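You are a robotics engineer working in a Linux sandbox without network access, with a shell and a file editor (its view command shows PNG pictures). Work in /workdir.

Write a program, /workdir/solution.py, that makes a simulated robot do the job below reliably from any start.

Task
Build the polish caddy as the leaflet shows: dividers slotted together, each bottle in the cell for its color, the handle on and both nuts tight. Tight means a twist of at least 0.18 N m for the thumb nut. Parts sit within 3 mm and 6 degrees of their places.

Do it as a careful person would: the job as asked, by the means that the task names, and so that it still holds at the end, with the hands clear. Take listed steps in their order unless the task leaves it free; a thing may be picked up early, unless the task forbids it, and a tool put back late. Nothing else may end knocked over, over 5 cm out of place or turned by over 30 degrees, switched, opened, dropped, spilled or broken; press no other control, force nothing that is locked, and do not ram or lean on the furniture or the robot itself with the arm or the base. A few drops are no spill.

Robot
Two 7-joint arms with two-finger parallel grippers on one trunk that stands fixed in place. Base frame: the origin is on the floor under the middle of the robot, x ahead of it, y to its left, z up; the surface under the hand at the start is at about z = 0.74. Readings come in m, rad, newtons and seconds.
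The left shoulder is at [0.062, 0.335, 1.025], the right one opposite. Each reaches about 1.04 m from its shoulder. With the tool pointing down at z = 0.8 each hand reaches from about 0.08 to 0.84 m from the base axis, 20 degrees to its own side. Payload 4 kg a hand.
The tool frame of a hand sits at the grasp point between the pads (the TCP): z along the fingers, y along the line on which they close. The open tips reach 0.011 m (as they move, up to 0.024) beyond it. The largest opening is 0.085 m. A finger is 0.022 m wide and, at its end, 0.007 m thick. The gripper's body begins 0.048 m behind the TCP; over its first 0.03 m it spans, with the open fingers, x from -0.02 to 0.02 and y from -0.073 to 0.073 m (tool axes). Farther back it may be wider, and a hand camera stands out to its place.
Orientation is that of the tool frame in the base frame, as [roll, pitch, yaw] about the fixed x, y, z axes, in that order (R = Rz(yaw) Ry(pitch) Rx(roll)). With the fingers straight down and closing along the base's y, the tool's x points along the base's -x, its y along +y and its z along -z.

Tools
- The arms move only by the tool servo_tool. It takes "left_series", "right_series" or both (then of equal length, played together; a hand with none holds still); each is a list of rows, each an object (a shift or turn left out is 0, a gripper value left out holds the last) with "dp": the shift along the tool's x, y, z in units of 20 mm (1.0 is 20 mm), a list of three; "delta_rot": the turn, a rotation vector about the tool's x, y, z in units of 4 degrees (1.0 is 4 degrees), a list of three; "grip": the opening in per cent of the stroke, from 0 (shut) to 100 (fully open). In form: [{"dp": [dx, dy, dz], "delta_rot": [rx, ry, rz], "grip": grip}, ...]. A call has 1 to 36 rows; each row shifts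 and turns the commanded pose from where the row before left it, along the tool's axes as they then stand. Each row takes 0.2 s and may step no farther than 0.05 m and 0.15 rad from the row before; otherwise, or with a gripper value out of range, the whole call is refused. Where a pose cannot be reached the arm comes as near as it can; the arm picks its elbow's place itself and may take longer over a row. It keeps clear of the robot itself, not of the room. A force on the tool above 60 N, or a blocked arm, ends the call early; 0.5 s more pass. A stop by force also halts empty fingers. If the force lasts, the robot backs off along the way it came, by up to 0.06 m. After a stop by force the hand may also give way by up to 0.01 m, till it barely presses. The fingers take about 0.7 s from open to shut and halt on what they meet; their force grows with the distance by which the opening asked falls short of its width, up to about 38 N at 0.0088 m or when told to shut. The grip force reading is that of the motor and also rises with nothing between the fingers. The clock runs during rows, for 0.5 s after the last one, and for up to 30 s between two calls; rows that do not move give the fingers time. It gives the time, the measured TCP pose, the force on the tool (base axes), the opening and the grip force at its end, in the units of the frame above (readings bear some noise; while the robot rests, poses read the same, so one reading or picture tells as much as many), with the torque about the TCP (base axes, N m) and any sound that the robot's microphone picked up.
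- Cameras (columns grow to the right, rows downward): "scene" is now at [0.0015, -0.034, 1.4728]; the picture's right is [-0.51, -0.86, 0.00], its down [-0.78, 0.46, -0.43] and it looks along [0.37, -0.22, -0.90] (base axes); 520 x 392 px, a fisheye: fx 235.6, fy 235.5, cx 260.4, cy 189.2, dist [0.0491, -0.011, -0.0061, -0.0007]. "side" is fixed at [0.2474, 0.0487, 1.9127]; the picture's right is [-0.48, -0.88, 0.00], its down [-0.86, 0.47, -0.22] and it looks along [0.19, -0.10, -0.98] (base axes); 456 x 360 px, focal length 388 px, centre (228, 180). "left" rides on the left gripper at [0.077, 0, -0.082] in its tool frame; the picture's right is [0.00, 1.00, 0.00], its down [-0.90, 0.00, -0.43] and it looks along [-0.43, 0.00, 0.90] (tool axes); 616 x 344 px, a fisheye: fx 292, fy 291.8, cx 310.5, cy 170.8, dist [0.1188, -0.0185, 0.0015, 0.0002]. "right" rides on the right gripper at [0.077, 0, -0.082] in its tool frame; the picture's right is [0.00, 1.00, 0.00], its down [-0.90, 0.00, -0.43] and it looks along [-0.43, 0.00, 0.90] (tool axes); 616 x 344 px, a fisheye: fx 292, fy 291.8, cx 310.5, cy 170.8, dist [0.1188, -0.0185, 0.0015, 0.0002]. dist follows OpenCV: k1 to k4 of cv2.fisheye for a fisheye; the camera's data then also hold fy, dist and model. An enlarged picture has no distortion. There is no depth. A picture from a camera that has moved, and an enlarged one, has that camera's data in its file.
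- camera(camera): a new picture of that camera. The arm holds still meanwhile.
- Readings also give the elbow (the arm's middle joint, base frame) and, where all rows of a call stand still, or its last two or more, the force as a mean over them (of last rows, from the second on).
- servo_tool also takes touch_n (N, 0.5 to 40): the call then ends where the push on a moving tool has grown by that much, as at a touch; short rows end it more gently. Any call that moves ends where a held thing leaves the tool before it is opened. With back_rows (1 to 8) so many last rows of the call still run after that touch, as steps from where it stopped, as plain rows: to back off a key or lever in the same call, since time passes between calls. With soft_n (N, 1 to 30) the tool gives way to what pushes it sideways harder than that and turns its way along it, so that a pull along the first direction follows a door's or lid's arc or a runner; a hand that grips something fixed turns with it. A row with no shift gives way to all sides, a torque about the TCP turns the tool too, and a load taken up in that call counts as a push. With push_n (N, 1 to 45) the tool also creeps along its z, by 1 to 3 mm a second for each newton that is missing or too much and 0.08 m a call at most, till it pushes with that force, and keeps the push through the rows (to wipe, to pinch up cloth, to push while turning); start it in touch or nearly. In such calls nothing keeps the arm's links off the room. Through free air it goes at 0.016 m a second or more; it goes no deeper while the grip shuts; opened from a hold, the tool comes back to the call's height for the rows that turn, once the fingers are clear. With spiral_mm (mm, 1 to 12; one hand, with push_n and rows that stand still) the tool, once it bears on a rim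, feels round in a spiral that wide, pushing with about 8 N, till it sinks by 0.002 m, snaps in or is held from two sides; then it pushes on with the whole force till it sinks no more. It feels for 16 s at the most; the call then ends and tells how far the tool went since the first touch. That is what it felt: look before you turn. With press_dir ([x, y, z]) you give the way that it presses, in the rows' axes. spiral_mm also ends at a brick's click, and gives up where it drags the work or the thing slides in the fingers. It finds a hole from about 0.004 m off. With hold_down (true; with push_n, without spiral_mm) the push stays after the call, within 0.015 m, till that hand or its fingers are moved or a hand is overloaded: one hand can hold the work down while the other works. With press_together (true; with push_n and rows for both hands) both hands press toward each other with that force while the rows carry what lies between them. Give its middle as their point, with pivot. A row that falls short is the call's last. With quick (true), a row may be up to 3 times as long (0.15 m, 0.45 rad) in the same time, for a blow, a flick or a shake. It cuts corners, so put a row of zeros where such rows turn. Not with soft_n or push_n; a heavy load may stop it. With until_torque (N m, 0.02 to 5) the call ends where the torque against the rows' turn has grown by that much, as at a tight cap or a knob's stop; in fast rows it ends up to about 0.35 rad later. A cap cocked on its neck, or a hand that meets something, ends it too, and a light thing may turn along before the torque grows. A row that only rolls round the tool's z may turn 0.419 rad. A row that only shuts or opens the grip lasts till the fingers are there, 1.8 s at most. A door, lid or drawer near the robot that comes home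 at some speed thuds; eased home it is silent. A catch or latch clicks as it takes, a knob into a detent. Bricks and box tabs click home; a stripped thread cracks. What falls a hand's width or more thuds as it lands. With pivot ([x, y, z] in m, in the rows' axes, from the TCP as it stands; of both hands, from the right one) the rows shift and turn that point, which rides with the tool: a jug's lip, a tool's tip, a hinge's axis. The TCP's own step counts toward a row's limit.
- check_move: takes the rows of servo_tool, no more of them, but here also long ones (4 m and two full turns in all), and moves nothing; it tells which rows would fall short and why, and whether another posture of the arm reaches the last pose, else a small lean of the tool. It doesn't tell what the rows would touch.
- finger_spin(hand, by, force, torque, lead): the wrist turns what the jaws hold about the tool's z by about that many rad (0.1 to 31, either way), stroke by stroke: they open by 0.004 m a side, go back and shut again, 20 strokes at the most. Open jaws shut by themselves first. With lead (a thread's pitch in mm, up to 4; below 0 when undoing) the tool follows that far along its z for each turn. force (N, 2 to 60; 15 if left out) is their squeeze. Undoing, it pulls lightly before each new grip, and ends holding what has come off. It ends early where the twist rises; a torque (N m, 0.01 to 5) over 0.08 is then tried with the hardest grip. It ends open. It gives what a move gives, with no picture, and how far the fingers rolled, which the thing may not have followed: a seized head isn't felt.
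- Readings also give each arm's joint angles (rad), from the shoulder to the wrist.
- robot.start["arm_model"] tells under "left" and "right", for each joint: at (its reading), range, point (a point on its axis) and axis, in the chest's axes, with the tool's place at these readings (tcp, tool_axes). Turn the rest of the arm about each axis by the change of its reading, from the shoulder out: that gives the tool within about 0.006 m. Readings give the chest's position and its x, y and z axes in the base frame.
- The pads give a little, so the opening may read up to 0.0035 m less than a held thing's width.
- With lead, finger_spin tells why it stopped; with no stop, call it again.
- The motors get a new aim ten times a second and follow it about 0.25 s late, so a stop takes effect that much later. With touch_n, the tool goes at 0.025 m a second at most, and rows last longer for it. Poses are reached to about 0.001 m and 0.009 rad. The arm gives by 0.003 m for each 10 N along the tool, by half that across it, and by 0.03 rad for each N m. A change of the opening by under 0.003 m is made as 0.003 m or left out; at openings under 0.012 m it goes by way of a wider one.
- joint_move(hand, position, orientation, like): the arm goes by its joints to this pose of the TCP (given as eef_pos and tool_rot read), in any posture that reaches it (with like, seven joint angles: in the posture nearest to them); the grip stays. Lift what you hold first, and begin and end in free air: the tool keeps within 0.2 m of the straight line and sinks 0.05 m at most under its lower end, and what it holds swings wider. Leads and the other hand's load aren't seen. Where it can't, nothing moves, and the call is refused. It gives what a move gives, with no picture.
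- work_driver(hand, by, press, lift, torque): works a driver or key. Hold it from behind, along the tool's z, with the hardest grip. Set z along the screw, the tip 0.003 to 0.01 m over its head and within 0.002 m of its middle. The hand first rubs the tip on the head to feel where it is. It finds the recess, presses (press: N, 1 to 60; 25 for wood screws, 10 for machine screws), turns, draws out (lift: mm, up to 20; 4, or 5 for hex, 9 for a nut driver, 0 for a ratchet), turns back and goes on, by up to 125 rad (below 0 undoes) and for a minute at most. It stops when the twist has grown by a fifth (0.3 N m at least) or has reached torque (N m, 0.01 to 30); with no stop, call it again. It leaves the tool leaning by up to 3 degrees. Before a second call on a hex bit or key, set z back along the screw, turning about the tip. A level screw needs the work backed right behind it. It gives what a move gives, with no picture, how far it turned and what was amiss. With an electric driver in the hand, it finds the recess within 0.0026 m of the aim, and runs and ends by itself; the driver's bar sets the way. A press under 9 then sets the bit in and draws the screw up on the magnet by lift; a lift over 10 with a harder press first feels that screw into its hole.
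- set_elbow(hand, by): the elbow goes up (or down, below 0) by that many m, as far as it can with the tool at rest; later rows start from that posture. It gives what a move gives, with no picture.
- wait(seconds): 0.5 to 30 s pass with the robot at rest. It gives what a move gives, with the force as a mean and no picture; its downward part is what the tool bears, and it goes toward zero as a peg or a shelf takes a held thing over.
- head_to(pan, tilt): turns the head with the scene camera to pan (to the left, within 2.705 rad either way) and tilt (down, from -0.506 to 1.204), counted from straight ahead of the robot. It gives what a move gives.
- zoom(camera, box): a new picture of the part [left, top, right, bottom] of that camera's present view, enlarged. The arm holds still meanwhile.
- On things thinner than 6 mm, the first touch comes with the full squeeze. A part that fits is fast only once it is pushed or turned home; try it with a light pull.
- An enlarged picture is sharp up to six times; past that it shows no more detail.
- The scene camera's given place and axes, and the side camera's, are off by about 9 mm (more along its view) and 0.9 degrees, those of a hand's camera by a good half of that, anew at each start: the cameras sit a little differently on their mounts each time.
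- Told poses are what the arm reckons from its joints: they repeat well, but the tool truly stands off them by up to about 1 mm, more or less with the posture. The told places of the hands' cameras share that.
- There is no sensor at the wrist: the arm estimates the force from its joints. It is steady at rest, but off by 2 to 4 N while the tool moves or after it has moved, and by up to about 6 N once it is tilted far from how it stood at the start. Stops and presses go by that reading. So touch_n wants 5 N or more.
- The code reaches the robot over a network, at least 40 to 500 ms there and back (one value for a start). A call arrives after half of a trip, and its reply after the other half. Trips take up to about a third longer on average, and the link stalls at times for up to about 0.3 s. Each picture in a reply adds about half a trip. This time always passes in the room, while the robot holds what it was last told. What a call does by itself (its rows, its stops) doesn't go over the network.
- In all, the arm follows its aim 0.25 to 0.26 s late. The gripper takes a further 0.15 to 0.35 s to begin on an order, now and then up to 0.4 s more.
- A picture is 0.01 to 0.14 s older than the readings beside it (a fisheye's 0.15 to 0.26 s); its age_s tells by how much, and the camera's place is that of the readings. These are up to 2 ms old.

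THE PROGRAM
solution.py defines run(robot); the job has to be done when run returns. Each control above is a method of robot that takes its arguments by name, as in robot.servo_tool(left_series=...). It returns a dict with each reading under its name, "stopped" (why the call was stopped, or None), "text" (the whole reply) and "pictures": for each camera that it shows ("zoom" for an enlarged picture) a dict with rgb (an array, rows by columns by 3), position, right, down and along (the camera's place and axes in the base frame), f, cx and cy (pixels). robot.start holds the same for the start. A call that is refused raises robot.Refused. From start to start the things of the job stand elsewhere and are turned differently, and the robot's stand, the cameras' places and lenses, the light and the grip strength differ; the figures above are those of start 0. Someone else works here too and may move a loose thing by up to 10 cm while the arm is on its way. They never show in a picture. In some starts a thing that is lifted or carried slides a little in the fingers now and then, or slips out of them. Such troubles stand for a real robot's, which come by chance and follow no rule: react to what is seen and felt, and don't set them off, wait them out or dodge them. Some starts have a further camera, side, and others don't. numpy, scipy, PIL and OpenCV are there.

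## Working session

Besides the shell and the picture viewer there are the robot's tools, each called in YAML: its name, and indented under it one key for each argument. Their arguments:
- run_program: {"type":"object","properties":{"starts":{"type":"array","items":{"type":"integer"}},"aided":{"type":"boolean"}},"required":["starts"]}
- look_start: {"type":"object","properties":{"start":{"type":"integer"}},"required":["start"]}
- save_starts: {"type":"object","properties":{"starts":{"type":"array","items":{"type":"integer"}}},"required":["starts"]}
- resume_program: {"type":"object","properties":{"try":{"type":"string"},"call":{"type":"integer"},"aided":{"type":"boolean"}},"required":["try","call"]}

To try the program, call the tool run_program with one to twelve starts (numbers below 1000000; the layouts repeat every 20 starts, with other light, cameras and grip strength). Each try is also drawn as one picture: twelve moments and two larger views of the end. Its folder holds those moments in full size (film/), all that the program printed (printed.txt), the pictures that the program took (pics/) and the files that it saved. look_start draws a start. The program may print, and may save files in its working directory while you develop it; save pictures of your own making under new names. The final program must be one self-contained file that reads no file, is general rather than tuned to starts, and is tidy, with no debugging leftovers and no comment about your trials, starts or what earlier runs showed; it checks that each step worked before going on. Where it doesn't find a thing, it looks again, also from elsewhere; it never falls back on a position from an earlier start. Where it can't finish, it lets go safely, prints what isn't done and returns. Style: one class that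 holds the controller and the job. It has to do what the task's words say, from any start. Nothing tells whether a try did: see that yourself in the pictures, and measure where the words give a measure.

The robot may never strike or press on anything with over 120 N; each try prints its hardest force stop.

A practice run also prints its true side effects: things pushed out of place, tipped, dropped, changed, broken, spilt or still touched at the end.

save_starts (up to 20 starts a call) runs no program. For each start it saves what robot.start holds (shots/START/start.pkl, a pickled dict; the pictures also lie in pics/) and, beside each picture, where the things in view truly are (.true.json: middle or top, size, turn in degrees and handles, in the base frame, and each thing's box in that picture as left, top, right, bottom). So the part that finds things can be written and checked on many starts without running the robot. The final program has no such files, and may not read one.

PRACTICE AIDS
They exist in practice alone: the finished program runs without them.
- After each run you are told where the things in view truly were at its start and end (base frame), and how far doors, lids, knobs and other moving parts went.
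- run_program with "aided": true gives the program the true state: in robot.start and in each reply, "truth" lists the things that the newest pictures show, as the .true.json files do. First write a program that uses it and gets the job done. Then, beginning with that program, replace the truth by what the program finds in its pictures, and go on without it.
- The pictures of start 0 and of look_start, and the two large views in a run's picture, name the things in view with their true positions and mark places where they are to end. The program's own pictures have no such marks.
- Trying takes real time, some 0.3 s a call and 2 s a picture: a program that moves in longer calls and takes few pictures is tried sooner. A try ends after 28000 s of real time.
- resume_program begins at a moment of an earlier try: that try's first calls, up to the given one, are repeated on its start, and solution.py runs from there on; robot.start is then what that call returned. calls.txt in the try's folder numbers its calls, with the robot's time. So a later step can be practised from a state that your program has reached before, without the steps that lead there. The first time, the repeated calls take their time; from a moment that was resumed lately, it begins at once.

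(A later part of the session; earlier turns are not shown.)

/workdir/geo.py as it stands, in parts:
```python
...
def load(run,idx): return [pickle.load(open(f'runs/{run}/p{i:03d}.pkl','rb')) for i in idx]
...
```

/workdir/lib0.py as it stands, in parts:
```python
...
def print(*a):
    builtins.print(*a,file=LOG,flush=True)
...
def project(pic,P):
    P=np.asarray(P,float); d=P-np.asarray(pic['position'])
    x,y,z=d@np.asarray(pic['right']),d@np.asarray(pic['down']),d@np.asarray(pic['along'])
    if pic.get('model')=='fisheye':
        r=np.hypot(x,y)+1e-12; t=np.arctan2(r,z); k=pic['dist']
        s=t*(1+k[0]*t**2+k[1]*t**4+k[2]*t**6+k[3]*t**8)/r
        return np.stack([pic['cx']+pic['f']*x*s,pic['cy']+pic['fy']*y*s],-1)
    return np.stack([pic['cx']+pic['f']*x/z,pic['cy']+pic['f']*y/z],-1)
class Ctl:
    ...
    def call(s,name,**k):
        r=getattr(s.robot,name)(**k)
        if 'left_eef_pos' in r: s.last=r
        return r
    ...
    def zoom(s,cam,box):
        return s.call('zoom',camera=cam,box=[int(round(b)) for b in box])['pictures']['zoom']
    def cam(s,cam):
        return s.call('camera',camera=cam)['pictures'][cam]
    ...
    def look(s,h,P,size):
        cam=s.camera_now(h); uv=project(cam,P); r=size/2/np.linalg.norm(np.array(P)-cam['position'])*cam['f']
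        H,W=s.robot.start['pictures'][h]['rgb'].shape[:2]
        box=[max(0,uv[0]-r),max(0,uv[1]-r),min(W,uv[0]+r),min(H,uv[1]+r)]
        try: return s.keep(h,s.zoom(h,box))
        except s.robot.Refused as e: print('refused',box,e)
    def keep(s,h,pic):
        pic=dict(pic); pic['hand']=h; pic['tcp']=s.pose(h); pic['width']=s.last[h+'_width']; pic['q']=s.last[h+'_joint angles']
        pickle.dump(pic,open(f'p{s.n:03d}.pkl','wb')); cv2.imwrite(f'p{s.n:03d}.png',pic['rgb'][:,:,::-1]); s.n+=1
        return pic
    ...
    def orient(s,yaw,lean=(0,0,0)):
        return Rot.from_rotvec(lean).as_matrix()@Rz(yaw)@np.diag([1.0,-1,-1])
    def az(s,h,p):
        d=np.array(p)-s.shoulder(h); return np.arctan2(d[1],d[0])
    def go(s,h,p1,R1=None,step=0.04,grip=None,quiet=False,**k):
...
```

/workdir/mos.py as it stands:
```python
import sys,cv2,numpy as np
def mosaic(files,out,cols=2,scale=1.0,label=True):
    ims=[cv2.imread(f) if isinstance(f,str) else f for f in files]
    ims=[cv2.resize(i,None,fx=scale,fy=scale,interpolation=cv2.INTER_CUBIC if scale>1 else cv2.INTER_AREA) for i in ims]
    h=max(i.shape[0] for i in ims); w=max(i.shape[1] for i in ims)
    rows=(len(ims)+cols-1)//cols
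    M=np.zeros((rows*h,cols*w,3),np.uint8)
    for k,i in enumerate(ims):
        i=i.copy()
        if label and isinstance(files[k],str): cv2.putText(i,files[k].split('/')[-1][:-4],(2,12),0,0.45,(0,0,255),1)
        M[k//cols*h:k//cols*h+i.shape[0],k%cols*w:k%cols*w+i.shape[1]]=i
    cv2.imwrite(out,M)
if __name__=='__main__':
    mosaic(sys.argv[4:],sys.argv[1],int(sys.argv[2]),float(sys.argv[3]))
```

View /workdir/v/a.png

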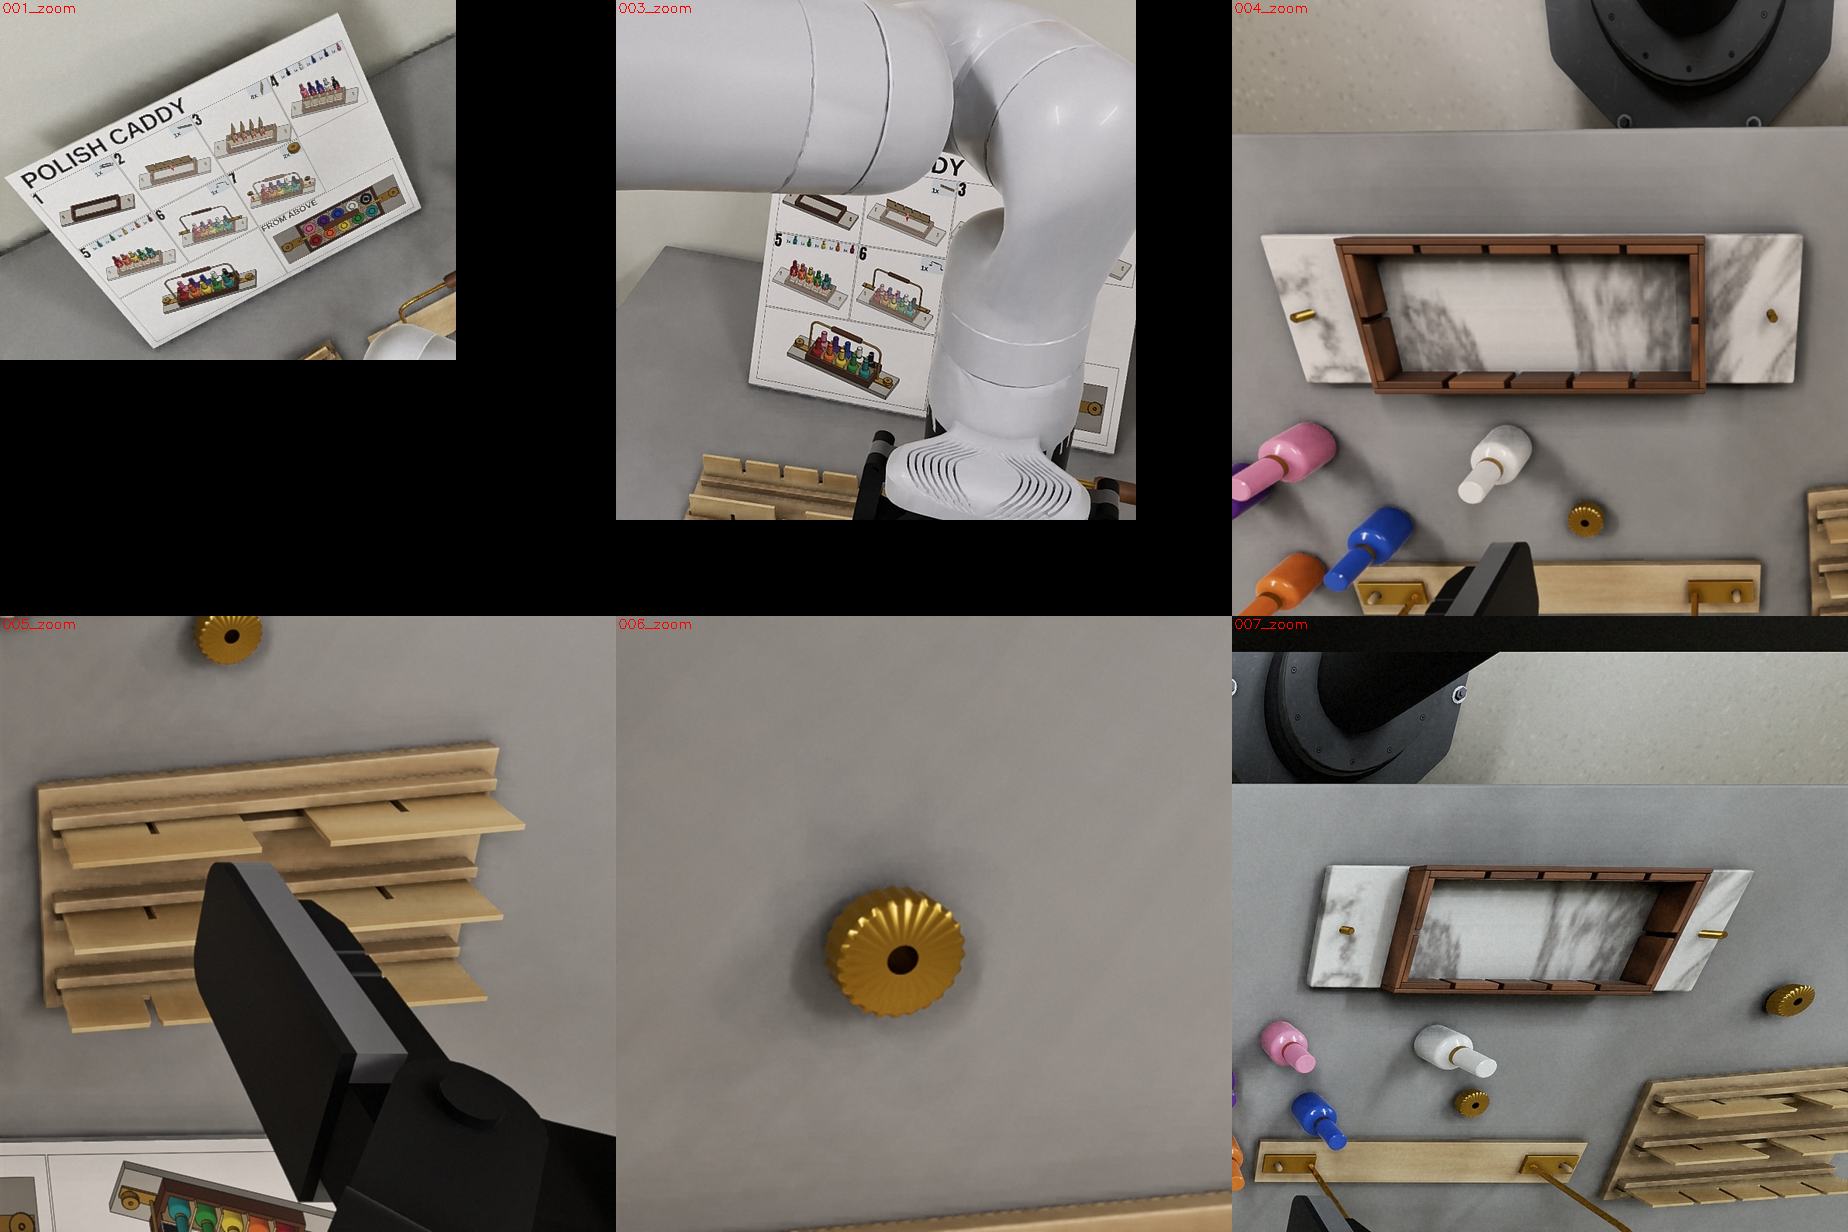

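```bash
cd /workdir && cat > e7.py <<'E'
def view(c,h,P,dist,yaw,elev):
    """camera at dist from P, looking along heading yaw, elev below the horizon"""
    d=np.array([np.cos(yaw)*np.cos(elev),np.sin(yaw)*np.cos(elev),-np.sin(elev)])
    lean=np.pi/2-elev+np.radians(10)
    R=c.orient(yaw,-lean*np.array([-np.sin(yaw),np.cos(yaw),0]))
    return c.go(h,np.array(P)-dist*d-R@np.array([0.077,0,-0.082]),R)
def run(robot):
    c=Ctl(robot); d=np.radians; h='left'
    c.go('right',[0.3,-0.55,1.08],c.orient(c.az('right',[0.3,-0.55,1.08])))
    c.go(h,[0.4,0.3,1.08],c.orient(0))
    view(c,h,[0.85,0.17,0.86],0.42,0,d(35))
    c.keep(h,c.cam(h))  #0
    for y in (0.04,0.13,0.22,0.31):
        for z,x in ((0.93,0.87),(0.86,0.85),(0.79,0.83)):
            c.look(h,[x,y,z],0.13)   #1-12
    C=np.array([0.3647,-0.0805,0.75])
    c.go(h,[0.45,0.1,1.05],c.orient(0))
    c.go(h,[0.44,-0.08,0.98],c.orient(0))
    c.look(h,C+[0.047,0,0],0.12) #13
    c.look(h,C+[0.047,0,0],0.36) #14
    c.go(h,[0.35,0.3,1.05],c.orient(0))
    c.call('head_to',pan=-0.2,tilt=1.1)
    c.keep(h,c.cam('scene'))
    pic=c.cam('scene'); uv=project(pic,C)
    c.keep(h,c.zoom('scene',[uv[0]-25,uv[1]-15,uv[0]+25,uv[1]+25]))
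    # low side views: nut, stud, bottle, handle
    view(c,h,[0.365,0.065,0.765],0.27,d(-90),d(35))
    c.keep(h,c.cam(h))
    c.look(h,[0.365,0.065,0.765],0.06)
    c.look(h,[0.464,-0.12,0.78],0.11)
    c.look(h,[0.53,-0.06,0.745],0.07)
    c.look(h,[0.41,0.17,0.745],0.07)
    c.look(h,[0.58,-0.075,0.82],0.30)
    c.go(h,[0.35,0.3,1.05],c.orient(0))
E
cat lib0.py e7.py > solution.py
```

```text
(no output)
```

run_program:
  starts: [0]
  aided: true

```text
start 0: the program ran to its end; ended at 52 s after 33 calls; force stops 0; side effects: none; picture: runs/010_start0/film.png
truly, at the start (base frame, m): caddy base middle [0.365, -0.08, 0.759], turned 89.0 degrees; long divider middle [0.612, 0.225, 0.767], turned -84.0 degrees; short divider middle [0.557, 0.278, 0.767], turned -84.0 degrees; short divider middle [0.568, 0.162, 0.767], turned -84.0 degrees; short divider middle [0.507, 0.273, 0.767], turned -84.0 degrees; short divider middle [0.518, 0.158, 0.767], turned -84.0 degrees; gel polish bottle middle [0.36, -0.448, 0.778], turned 141.0 degrees; gel polish bottle middle [0.575, -0.31, 0.778], turned 156.0 degrees; gel polish bottle middle [0.298, -0.569, 0.778], turned 84.0 degrees; gel polish bottle middle [0.393, -0.374, 0.778], turned 101.0 degrees; gel polish bottle middle [0.458, -0.414, 0.778], turned -82.0 degrees; gel polish bottle middle [0.46, -0.267, 0.778], turned -147.0 degrees; gel polish bottle middle [0.493, -0.327, 0.778], turned -20.0 degrees; gel polish bottle middle [0.532, -0.226, 0.778], turned 26.0 degrees; gel polish bottle middle [0.464, -0.12, 0.778], turned 131.0 degrees; gel polish bottle middle [0.76, -0.178, 0.778], turned -148.0 degrees
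truly, at the end (base frame, m): caddy base middle [0.365, -0.08, 0.759], turned 89.0 degrees; long divider middle [0.612, 0.225, 0.767], turned -84.0 degrees; short divider middle [0.557, 0.278, 0.767], turned -84.0 degrees; short divider middle [0.568, 0.162, 0.767], turned -84.0 degrees; short divider middle [0.507, 0.273, 0.767], turned -84.0 degrees; short divider middle [0.518, 0.158, 0.767], turned -84.0 degrees; gel polish bottle middle [0.36, -0.448, 0.778], turned 141.0 degrees; gel polish bottle middle [0.575, -0.31, 0.778], turned 156.0 degrees; gel polish bottle middle [0.298, -0.569, 0.778], turned 84.0 degrees; gel polish bottle middle [0.393, -0.374, 0.778], turned 101.0 degrees; gel polish bottle middle [0.458, -0.414, 0.778], turned -82.0 degrees; gel polish bottle middle [0.46, -0.267, 0.778], turned -147.0 degrees; gel polish bottle middle [0.493, -0.327, 0.778], turned -20.0 degrees; gel polish bottle middle [0.532, -0.226, 0.778], turned 26.0 degrees; gel polish bottle middle [0.464, -0.12, 0.778], turned 131.0 degrees; gel polish bottle middle [0.76, -0.178, 0.778], turned -148.0 degrees
```

```bash
cd /workdir && cat runs/010_start0/log.txt | cut -c1-300 && python3 mos.py v/a.png 4 0.75 runs/010_start0/p0{10,07,04,01,11,08,05,02,12,09,06,03}.png;  python3 mos.py v/b.png 4 0.75 runs/010_start0/p0{00,13,14,15,16,17,18,19,20,21,22}.png
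```

```text
right go [ 0.3  -0.55  1.08] err [0.1 0.3 0.5] [0.06 0.1  0.23] F [0.6, 0.7, 0.1] q [ 0.32  0.03  1.11  1.74 -0.03  1.4   0.06] None 4.3
left go [0.4  0.3  1.08] err [-0.2  0.8  1.3] [0.09 0.11 0.17] F [-0.5, -0.4, -0.2] q [ 0.18  0.07  0.1   1.67 -0.    1.4  -0.08] None 9.9
left go [0.5477 0.17   0.9965] err [-0.  -0.9 -0.9] [-0.04 -0.09 -0.25] F [-1.1, 0.7, 0.2] q [ 0.4   0.38 -0.32  2.4   2.27  0.95 -2.74] None 14.4
left go [0.45 0.1  1.05] err [-0.4 -0.7  1.3] [-0.09 -0.11 -0.  ] F [0.2, 0.2, 1.6] q [ 0.05  0.45 -0.76  1.4   0.3   1.42 -0.8 ] None 26.4
left go [ 0.44 -0.08  0.98] err [ 1.4  0.9 -0.7] [-0.02  0.11  0.23] F [-1.2, -2.4, 0.7] q [ 0.5   0.74 -0.66  1.14  0.43  1.4  -1.11] None 29.1
left go [0.35 0.3  1.05] err [ 0.8 -0.6  0.2] [-0.02  0.11  0.23] F [0.7, 0.8, 0.5] q [-0.56 -0.01 -0.64  1.85 -0.    1.3  -0.09] None 34.0
left go [0.365  0.2444 0.8154] err [0.6 0.6 0.4] [ 0.31 -0.16 -0.13] F [0.6, 1.4, 0.2] q [-1.13  1.22 -0.81  2.1  -0.28  0.68  2.35] None 43.1
left go [0.35 0.3  1.05] err [-0.3  1.7 -0.6] [-0.38  0.    0.  ] F [-0.5, -0.4, -1.6] q [-0.57 -0.01 -0.64  1.86 -0.02  1.29 -0.06] None 51.9
```

View /workdir/v/a.png

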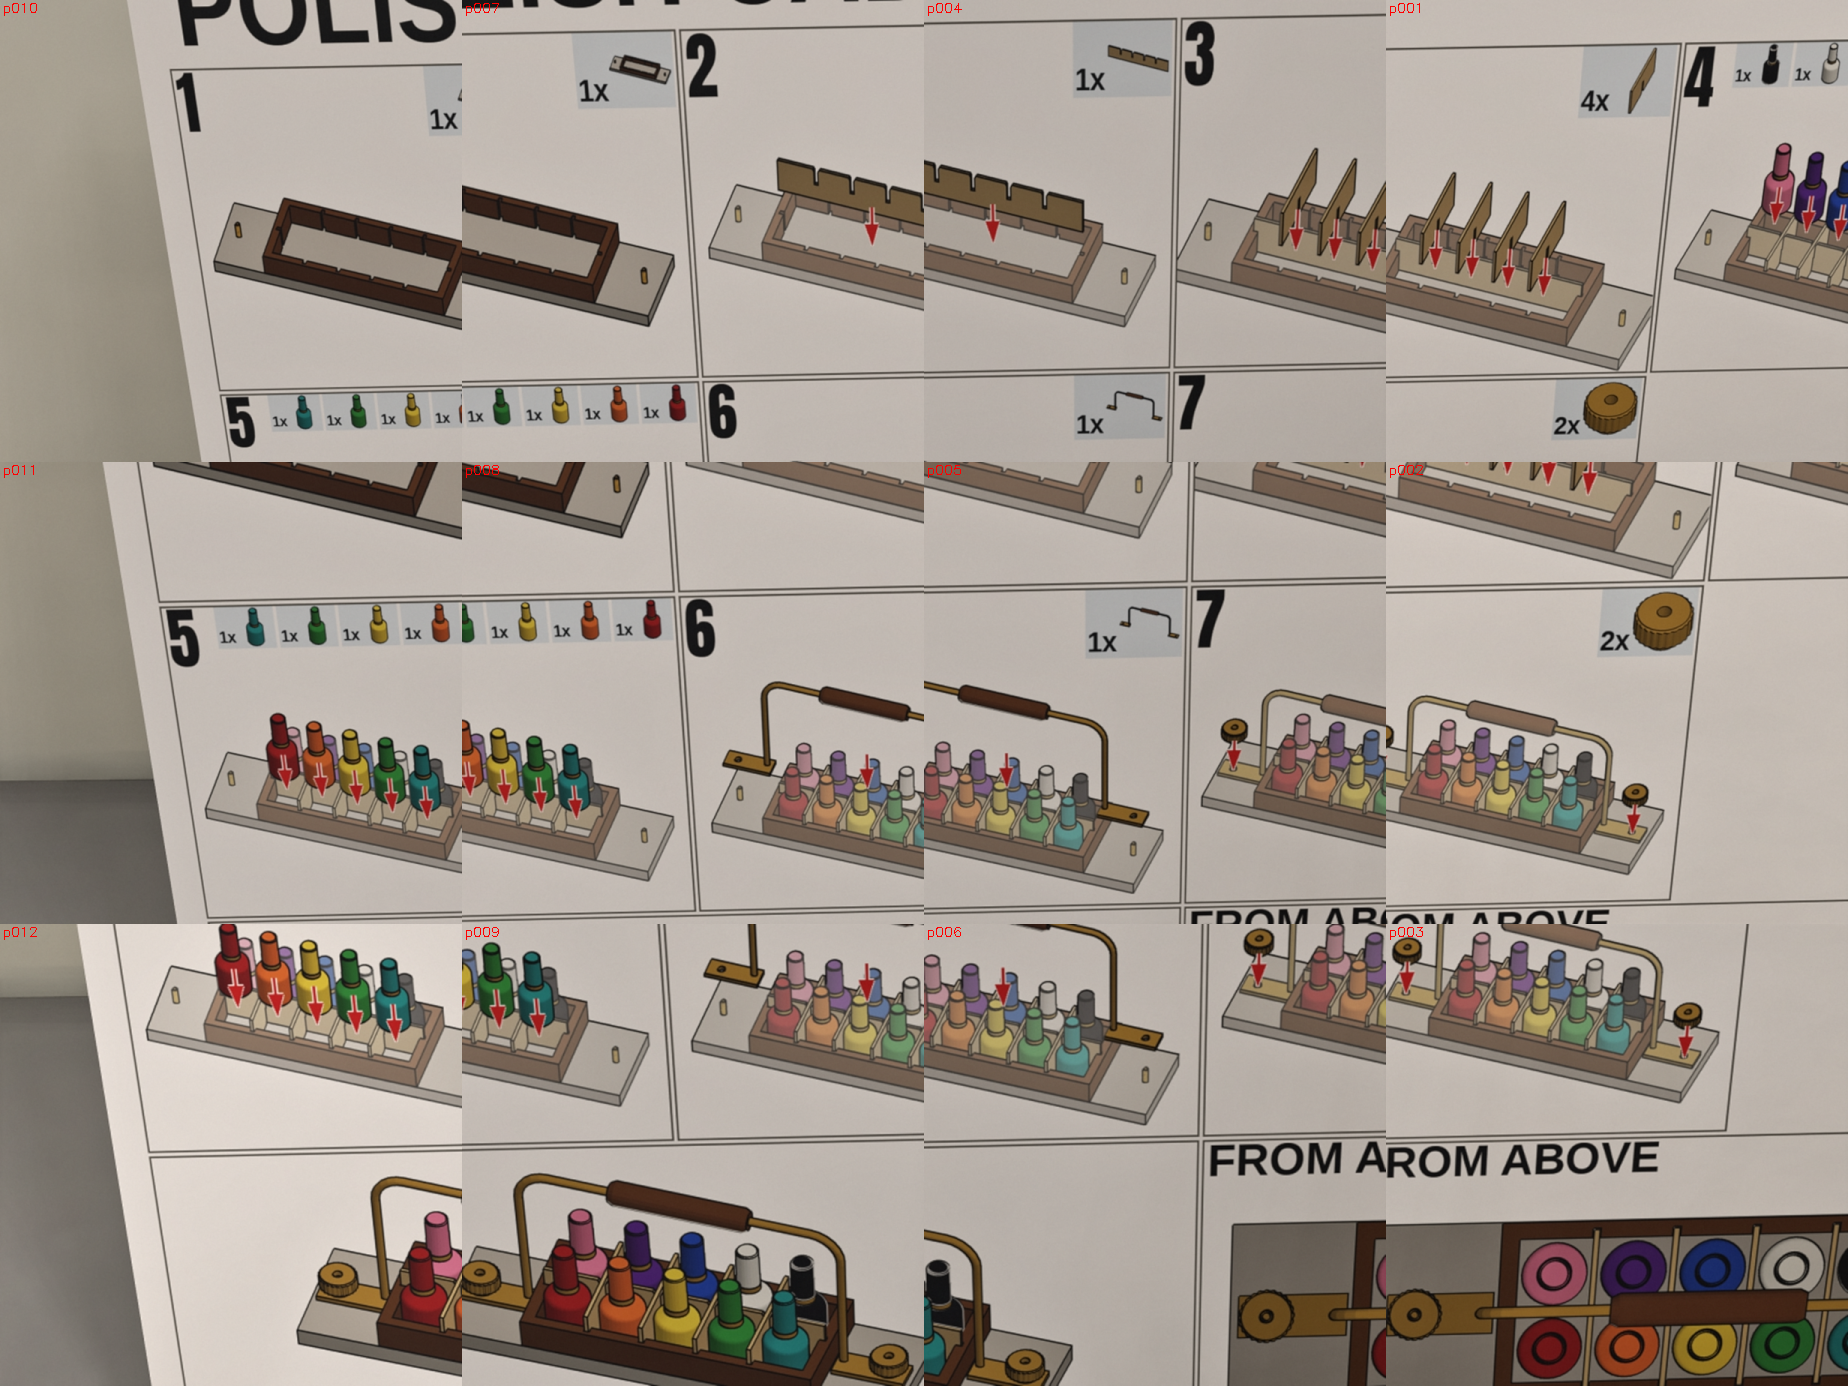

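View /workdir/v/b.png

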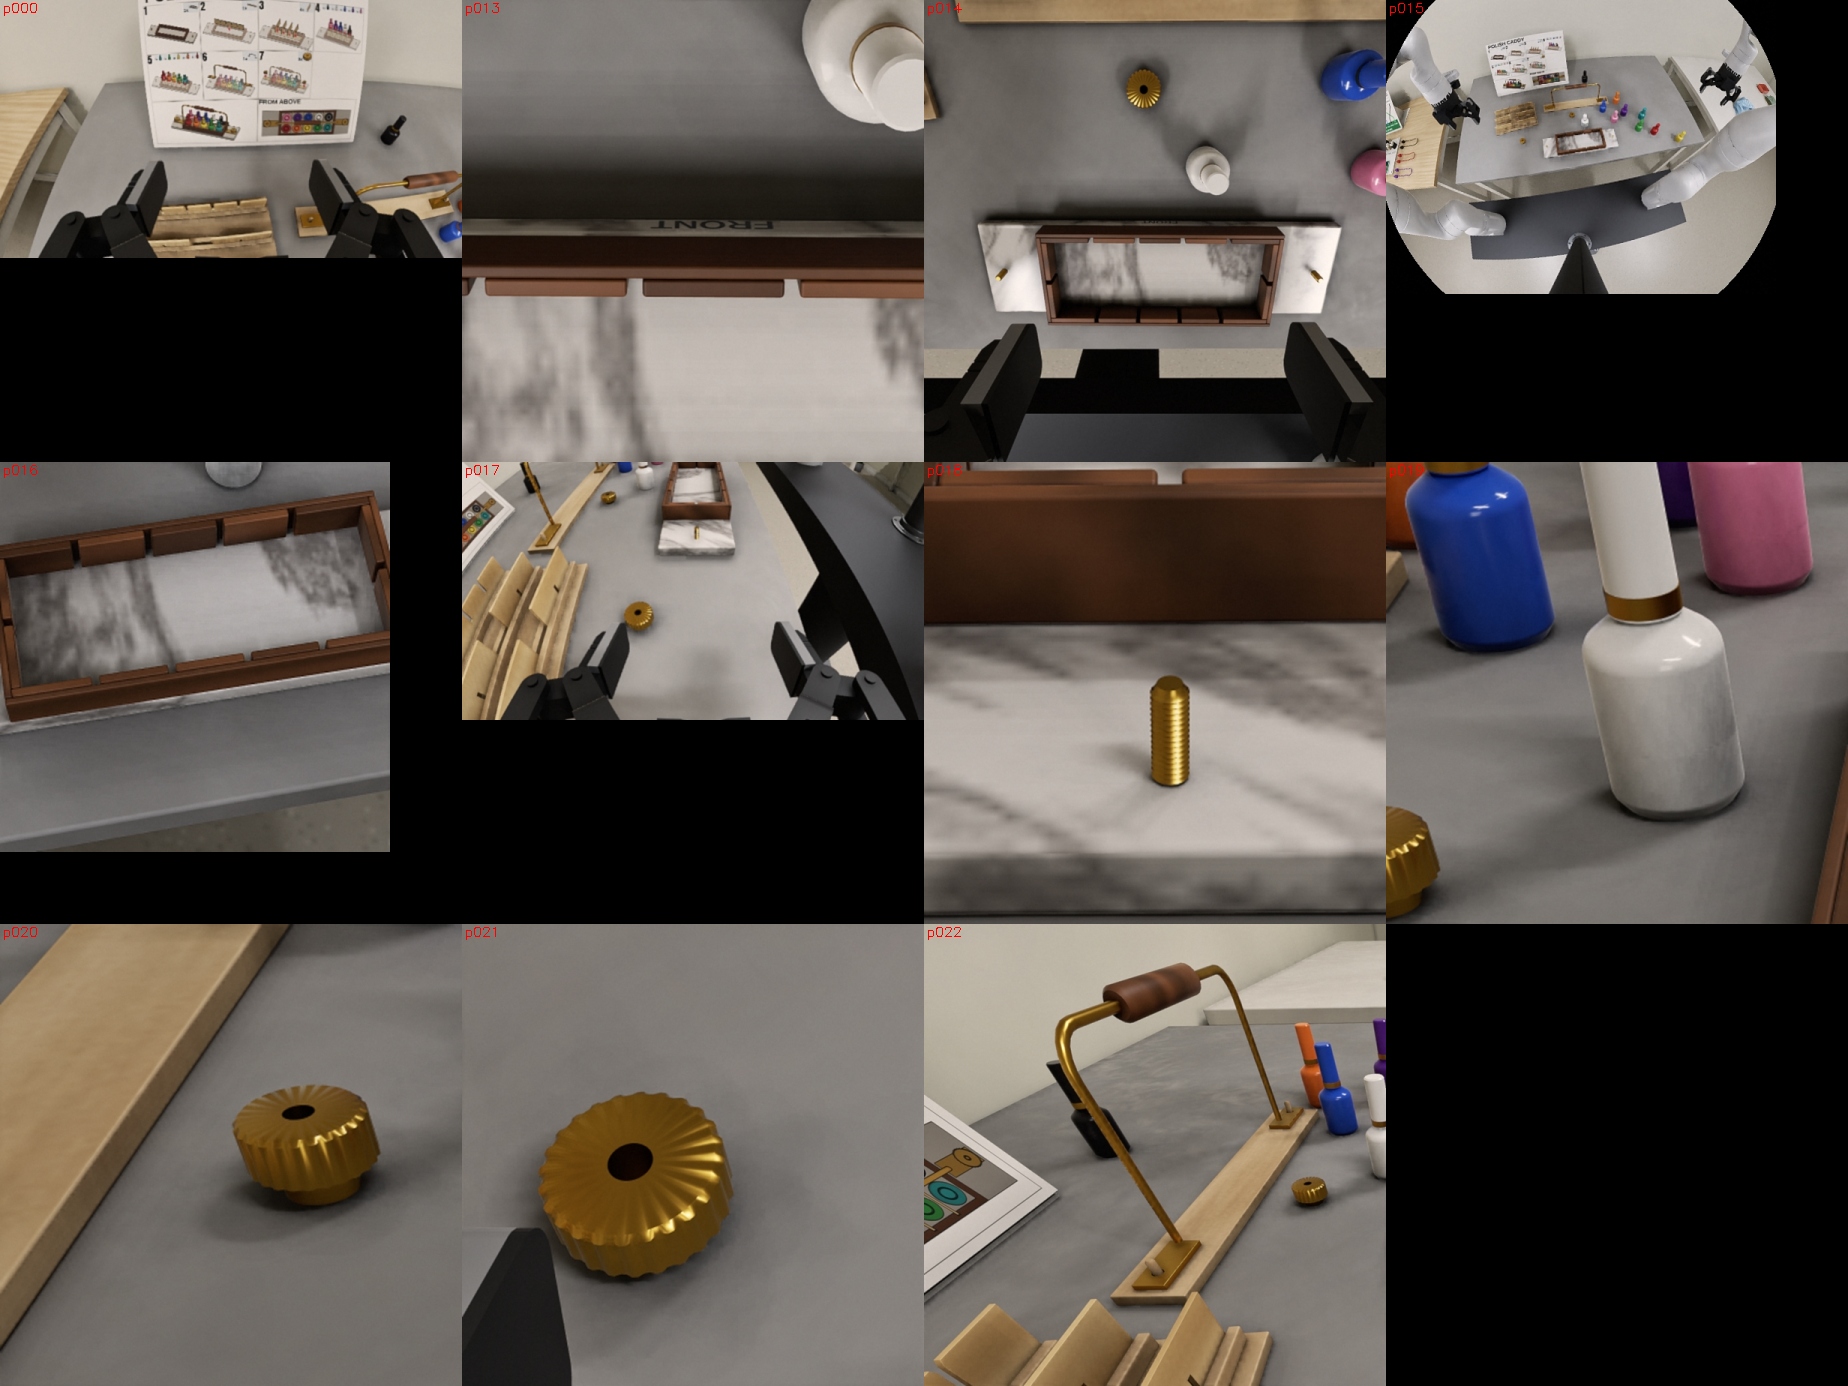

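```bash
cd /workdir
mkdir -p src && cat > src/a_head.py <<'E'
"""Builds the polish caddy: dividers, bottles by colour, handle, two thumb nuts.

Every part is known as a few convex pieces. A part is located by fitting the outline of these
pieces to enlarged pictures; a held part is fitted together with the base that takes it, and the
hand is corrected until the two line up. Lengths are in metres, poses are 4 x 4 matrices.
"""
from types import SimpleNamespace as Record

import cv2
import numpy as np
from scipy.ndimage import gaussian_filter1d
from scipy.optimize import linear_sum_assignment
from scipy.spatial import ConvexHull
from scipy.spatial.transform import Rotation

MM, DEG = 1e-3, np.pi / 180


def pose(position=(0, 0, 0), turn=(0, 0, 0)):
    """A pose from a position and a rotation vector or matrix."""
    matrix = np.eye(4)
    matrix[:3, :3] = turn if np.ndim(turn) == 2 else Rotation.from_rotvec(turn).as_matrix()
    matrix[:3, 3] = position
    return matrix


def place(frame, points):
    return np.asarray(points, float) @ frame[:3, :3].T + frame[:3, 3]


def between(first, second):
    """Shift and rotation vector that lead from one pose to another, in the first one's axes."""
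    step = np.linalg.inv(first) @ second
    return np.r_[step[:3, 3], Rotation.from_matrix(step[:3, :3]).as_rotvec()]


def wrap(angle, period=2 * np.pi):
    return (angle + period / 2) % period - period / 2


def bearing(vector):
    return np.arctan2(vector[1], vector[0])


def piece(stuff, points):
    """A convex piece of one material."""
    points = np.asarray(points, float)
    planes = np.unique(np.round(ConvexHull(points).equations, 6), axis=0)
    return Record(stuff=stuff, points=points, planes=planes)


def block(stuff, xs, ys, zs, bevel=0.0):
    """A box with bevelled edges, from its ranges in mm."""
    ends = np.sort([xs, ys, zs], axis=1)
    inset = [bevel * (1 - np.eye(3)[k]) for k in range(3 if bevel else 1)]
    corners = [ends[[0, 1, 2], side] + (1 - 2 * np.array(side)) * cut
               for side in np.ndindex(2, 2, 2) for cut in inset]
    return piece(stuff, np.array(corners) * MM)


def lathe(stuff, profile, start=(0, 0, 0), axis=(0, 0, 1), sides=28):
    """A turned piece, from (radius, distance along the axis) pairs in mm."""
    axis = np.array(axis) / np.linalg.norm(axis)
    across = np.linalg.svd(axis[None])[2][1:]
    angles = np.arange(sides) * 2 * np.pi / sides
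    ring = np.c_[np.cos(angles), np.sin(angles)] @ across
    return piece(stuff, np.vstack([start + radius * ring + along * axis for radius, along in profile]) * MM)


def rod(stuff, radius, start, end, sides=16):
    axis = np.subtract(end, start)
    return lathe(stuff, [(radius, 0), (radius, np.linalg.norm(axis))], start, axis, sides)
E
cat > shape.py <<'E'
# offline: shape fitting
import pickle,sys
exec(open('src/a_head.py').read())
from mos import mosaic
np.set_printoptions(precision=2,suppress=True,linewidth=200)
HE0=np.array([0,-0.0022,-0.0075,0.004,0.004,0.005])
def view(run,i,he=HE0):
    p=pickle.load(open(f'runs/{run}/p{i:03d}.pkl','rb')); R=p['tcp'][1]
    D=Rotation.from_rotvec(R@he[3:]).as_matrix()
    C=Rotation.from_matrix(np.c_[p['right'],p['down'],p['along']]).as_matrix()
    return Record(rgb=p['rgb'],f=p['f'],c=np.array([p['cx'],p['cy']]),pose=pose(p['position']+R@he[:3],D@C),tcp=pose(*p['tcp']),width=p['width'],name=f'{run}/{i}')
def proj(v,P):
    q=place(np.linalg.inv(v.pose),P); return v.c+v.f*q[...,:2]/q[...,2:]
def ray(v,uv): return v.pose[:3,:3]@np.r_[(np.array(uv)-v.c)/v.f,1]
def onz(v,uv,z): d=ray(v,uv); o=v.pose[:3,3]; return o+d*(z-o[2])/d[2]
def tri(*obs):
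    A=np.zeros((3,3)); b=np.zeros(3)
    for v,uv in obs:
        d=ray(v,uv); d/=np.linalg.norm(d); M=np.eye(3)-np.outer(d,d); A+=M; b+=M@v.pose[:3,3]
    return np.linalg.solve(A,b)
def draw(v,items,scale=1,crop=None):
    im=v.rgb[:,:,::-1].copy()
    if scale!=1: im=cv2.resize(im,None,fx=scale,fy=scale,interpolation=cv2.INTER_CUBIC)
    for T,pieces in items:
        for p in pieces:
            P=place(T,p.points)
            if place(np.linalg.inv(v.pose),P)[:,2].min()<0.01: continue
            uv=(proj(v,P)+.5)*scale-.5
            if np.abs(uv).max()>2e4: continue
            h=cv2.convexHull(uv.astype(np.float32))
            cv2.polylines(im,[np.round(h*16).astype(np.int32)],True,(0,255,0),1,cv2.LINE_AA,4)
    return im
E
python3 - <<'E'
import os; os.chdir('/workdir')
from shape import *
for run,i in (('010_start0',18),('010_start0',19),('010_start0',20),('010_start0',22),('005_start0',30),('005_start0',31),('005_start0',35),('005_start0',40),('005_start0',2),('005_start0',3)):
    v=view(run,i); print(v.name,v.rgb.shape,v.f,v.c,v.pose[:3,3])
E
```

```text
010_start0/18 (616, 616, 3) 2297.9 [307.8 965.9] [0.37 0.29 0.92]
010_start0/19 (616, 616, 3) 2154.3 [ 897.8 1513.8] [0.37 0.29 0.92]
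010_start0/20 (616, 616, 3) 2297.9 [1387.9 1340.1] [0.37 0.29 0.92]
010_start0/22 (616, 616, 3) 571.1 [757.4 616.6] [0.37 0.29 0.92]
005_start0/30 (616, 616, 3) 2297.9 [-92.1 115.3] [ 0.48 -0.01  1.14]
005_start0/31 (616, 616, 3) 2206.1 [1436.8  111.2] [ 0.48 -0.01  1.14]
005_start0/35 (616, 616, 3) 2167.9 [-469.   508.3] [ 0.32 -0.08  1.02]
005_start0/40 (616, 616, 3) 1896.5 [ -87.1 1014.9] [0.5  0.05 1.12]
005_start0/2 (616, 616, 3) 1614.5 [-377.4  315.8] [ 0.37 -0.08  1.07]
005_start0/3 (616, 616, 3) 1612.6 [998.4 312.9] [ 0.37 -0.08  1.07]
```

```bash
cd /workdir && cat > src/b_parts.py <<'E'


def base_pieces():
    pieces = [block("marble", (-168, 168), (-47.5, 47.5), (0, 14), 0.5)]
    for side in (-1, 1):
        pieces.append(block("walnut", (-107.5, 107.5), (43.5 * side, 47.5 * side), (14, 38), 0.4))
        pieces.append(block("walnut", (103.5 * side, 107.5 * side), (-43.5, 43.5), (14, 38), 0.4))
        for ends in ((-103.5, -62), (-58, -22), (-18, 18), (22, 58), (62, 103.5)):
            pieces.append(block("walnut", ends, (38.5 * side, 43.5 * side), (14, 38), 0.4))
        for ends in ((-38.5, -2), (2, 38.5)):
            pieces.append(block("walnut", (98.5 * side, 103.5 * side), ends, (14, 38), 0.4))
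        pieces.append(lathe("brass", [(3, 14), (3, 31), (2, 32)], (148 * side, 0, 0)))
    return pieces
E
python3 - <<'E'
import os; os.chdir('/workdir')
from shape import *
exec(open('src/b_parts.py').read())
T=pose((0.3647,-0.0805,0.74),(0,0,89.6*DEG))
B=base_pieces()
ims=[draw(view(r,i),[(T,B)]) for r,i in (('005_start0',2),('005_start0',3),('005_start0',8),('010_start0',18),('005_start0',26),('005_start0',13))]
mosaic(ims,'v/a.png',3)
mosaic([f'runs/005_start0/p0{i}.png' for i in (29,34,39,30,31)]+['runs/010_start0/p022.png'],'v/b.png',3)
E
```

```text
(no output)
```

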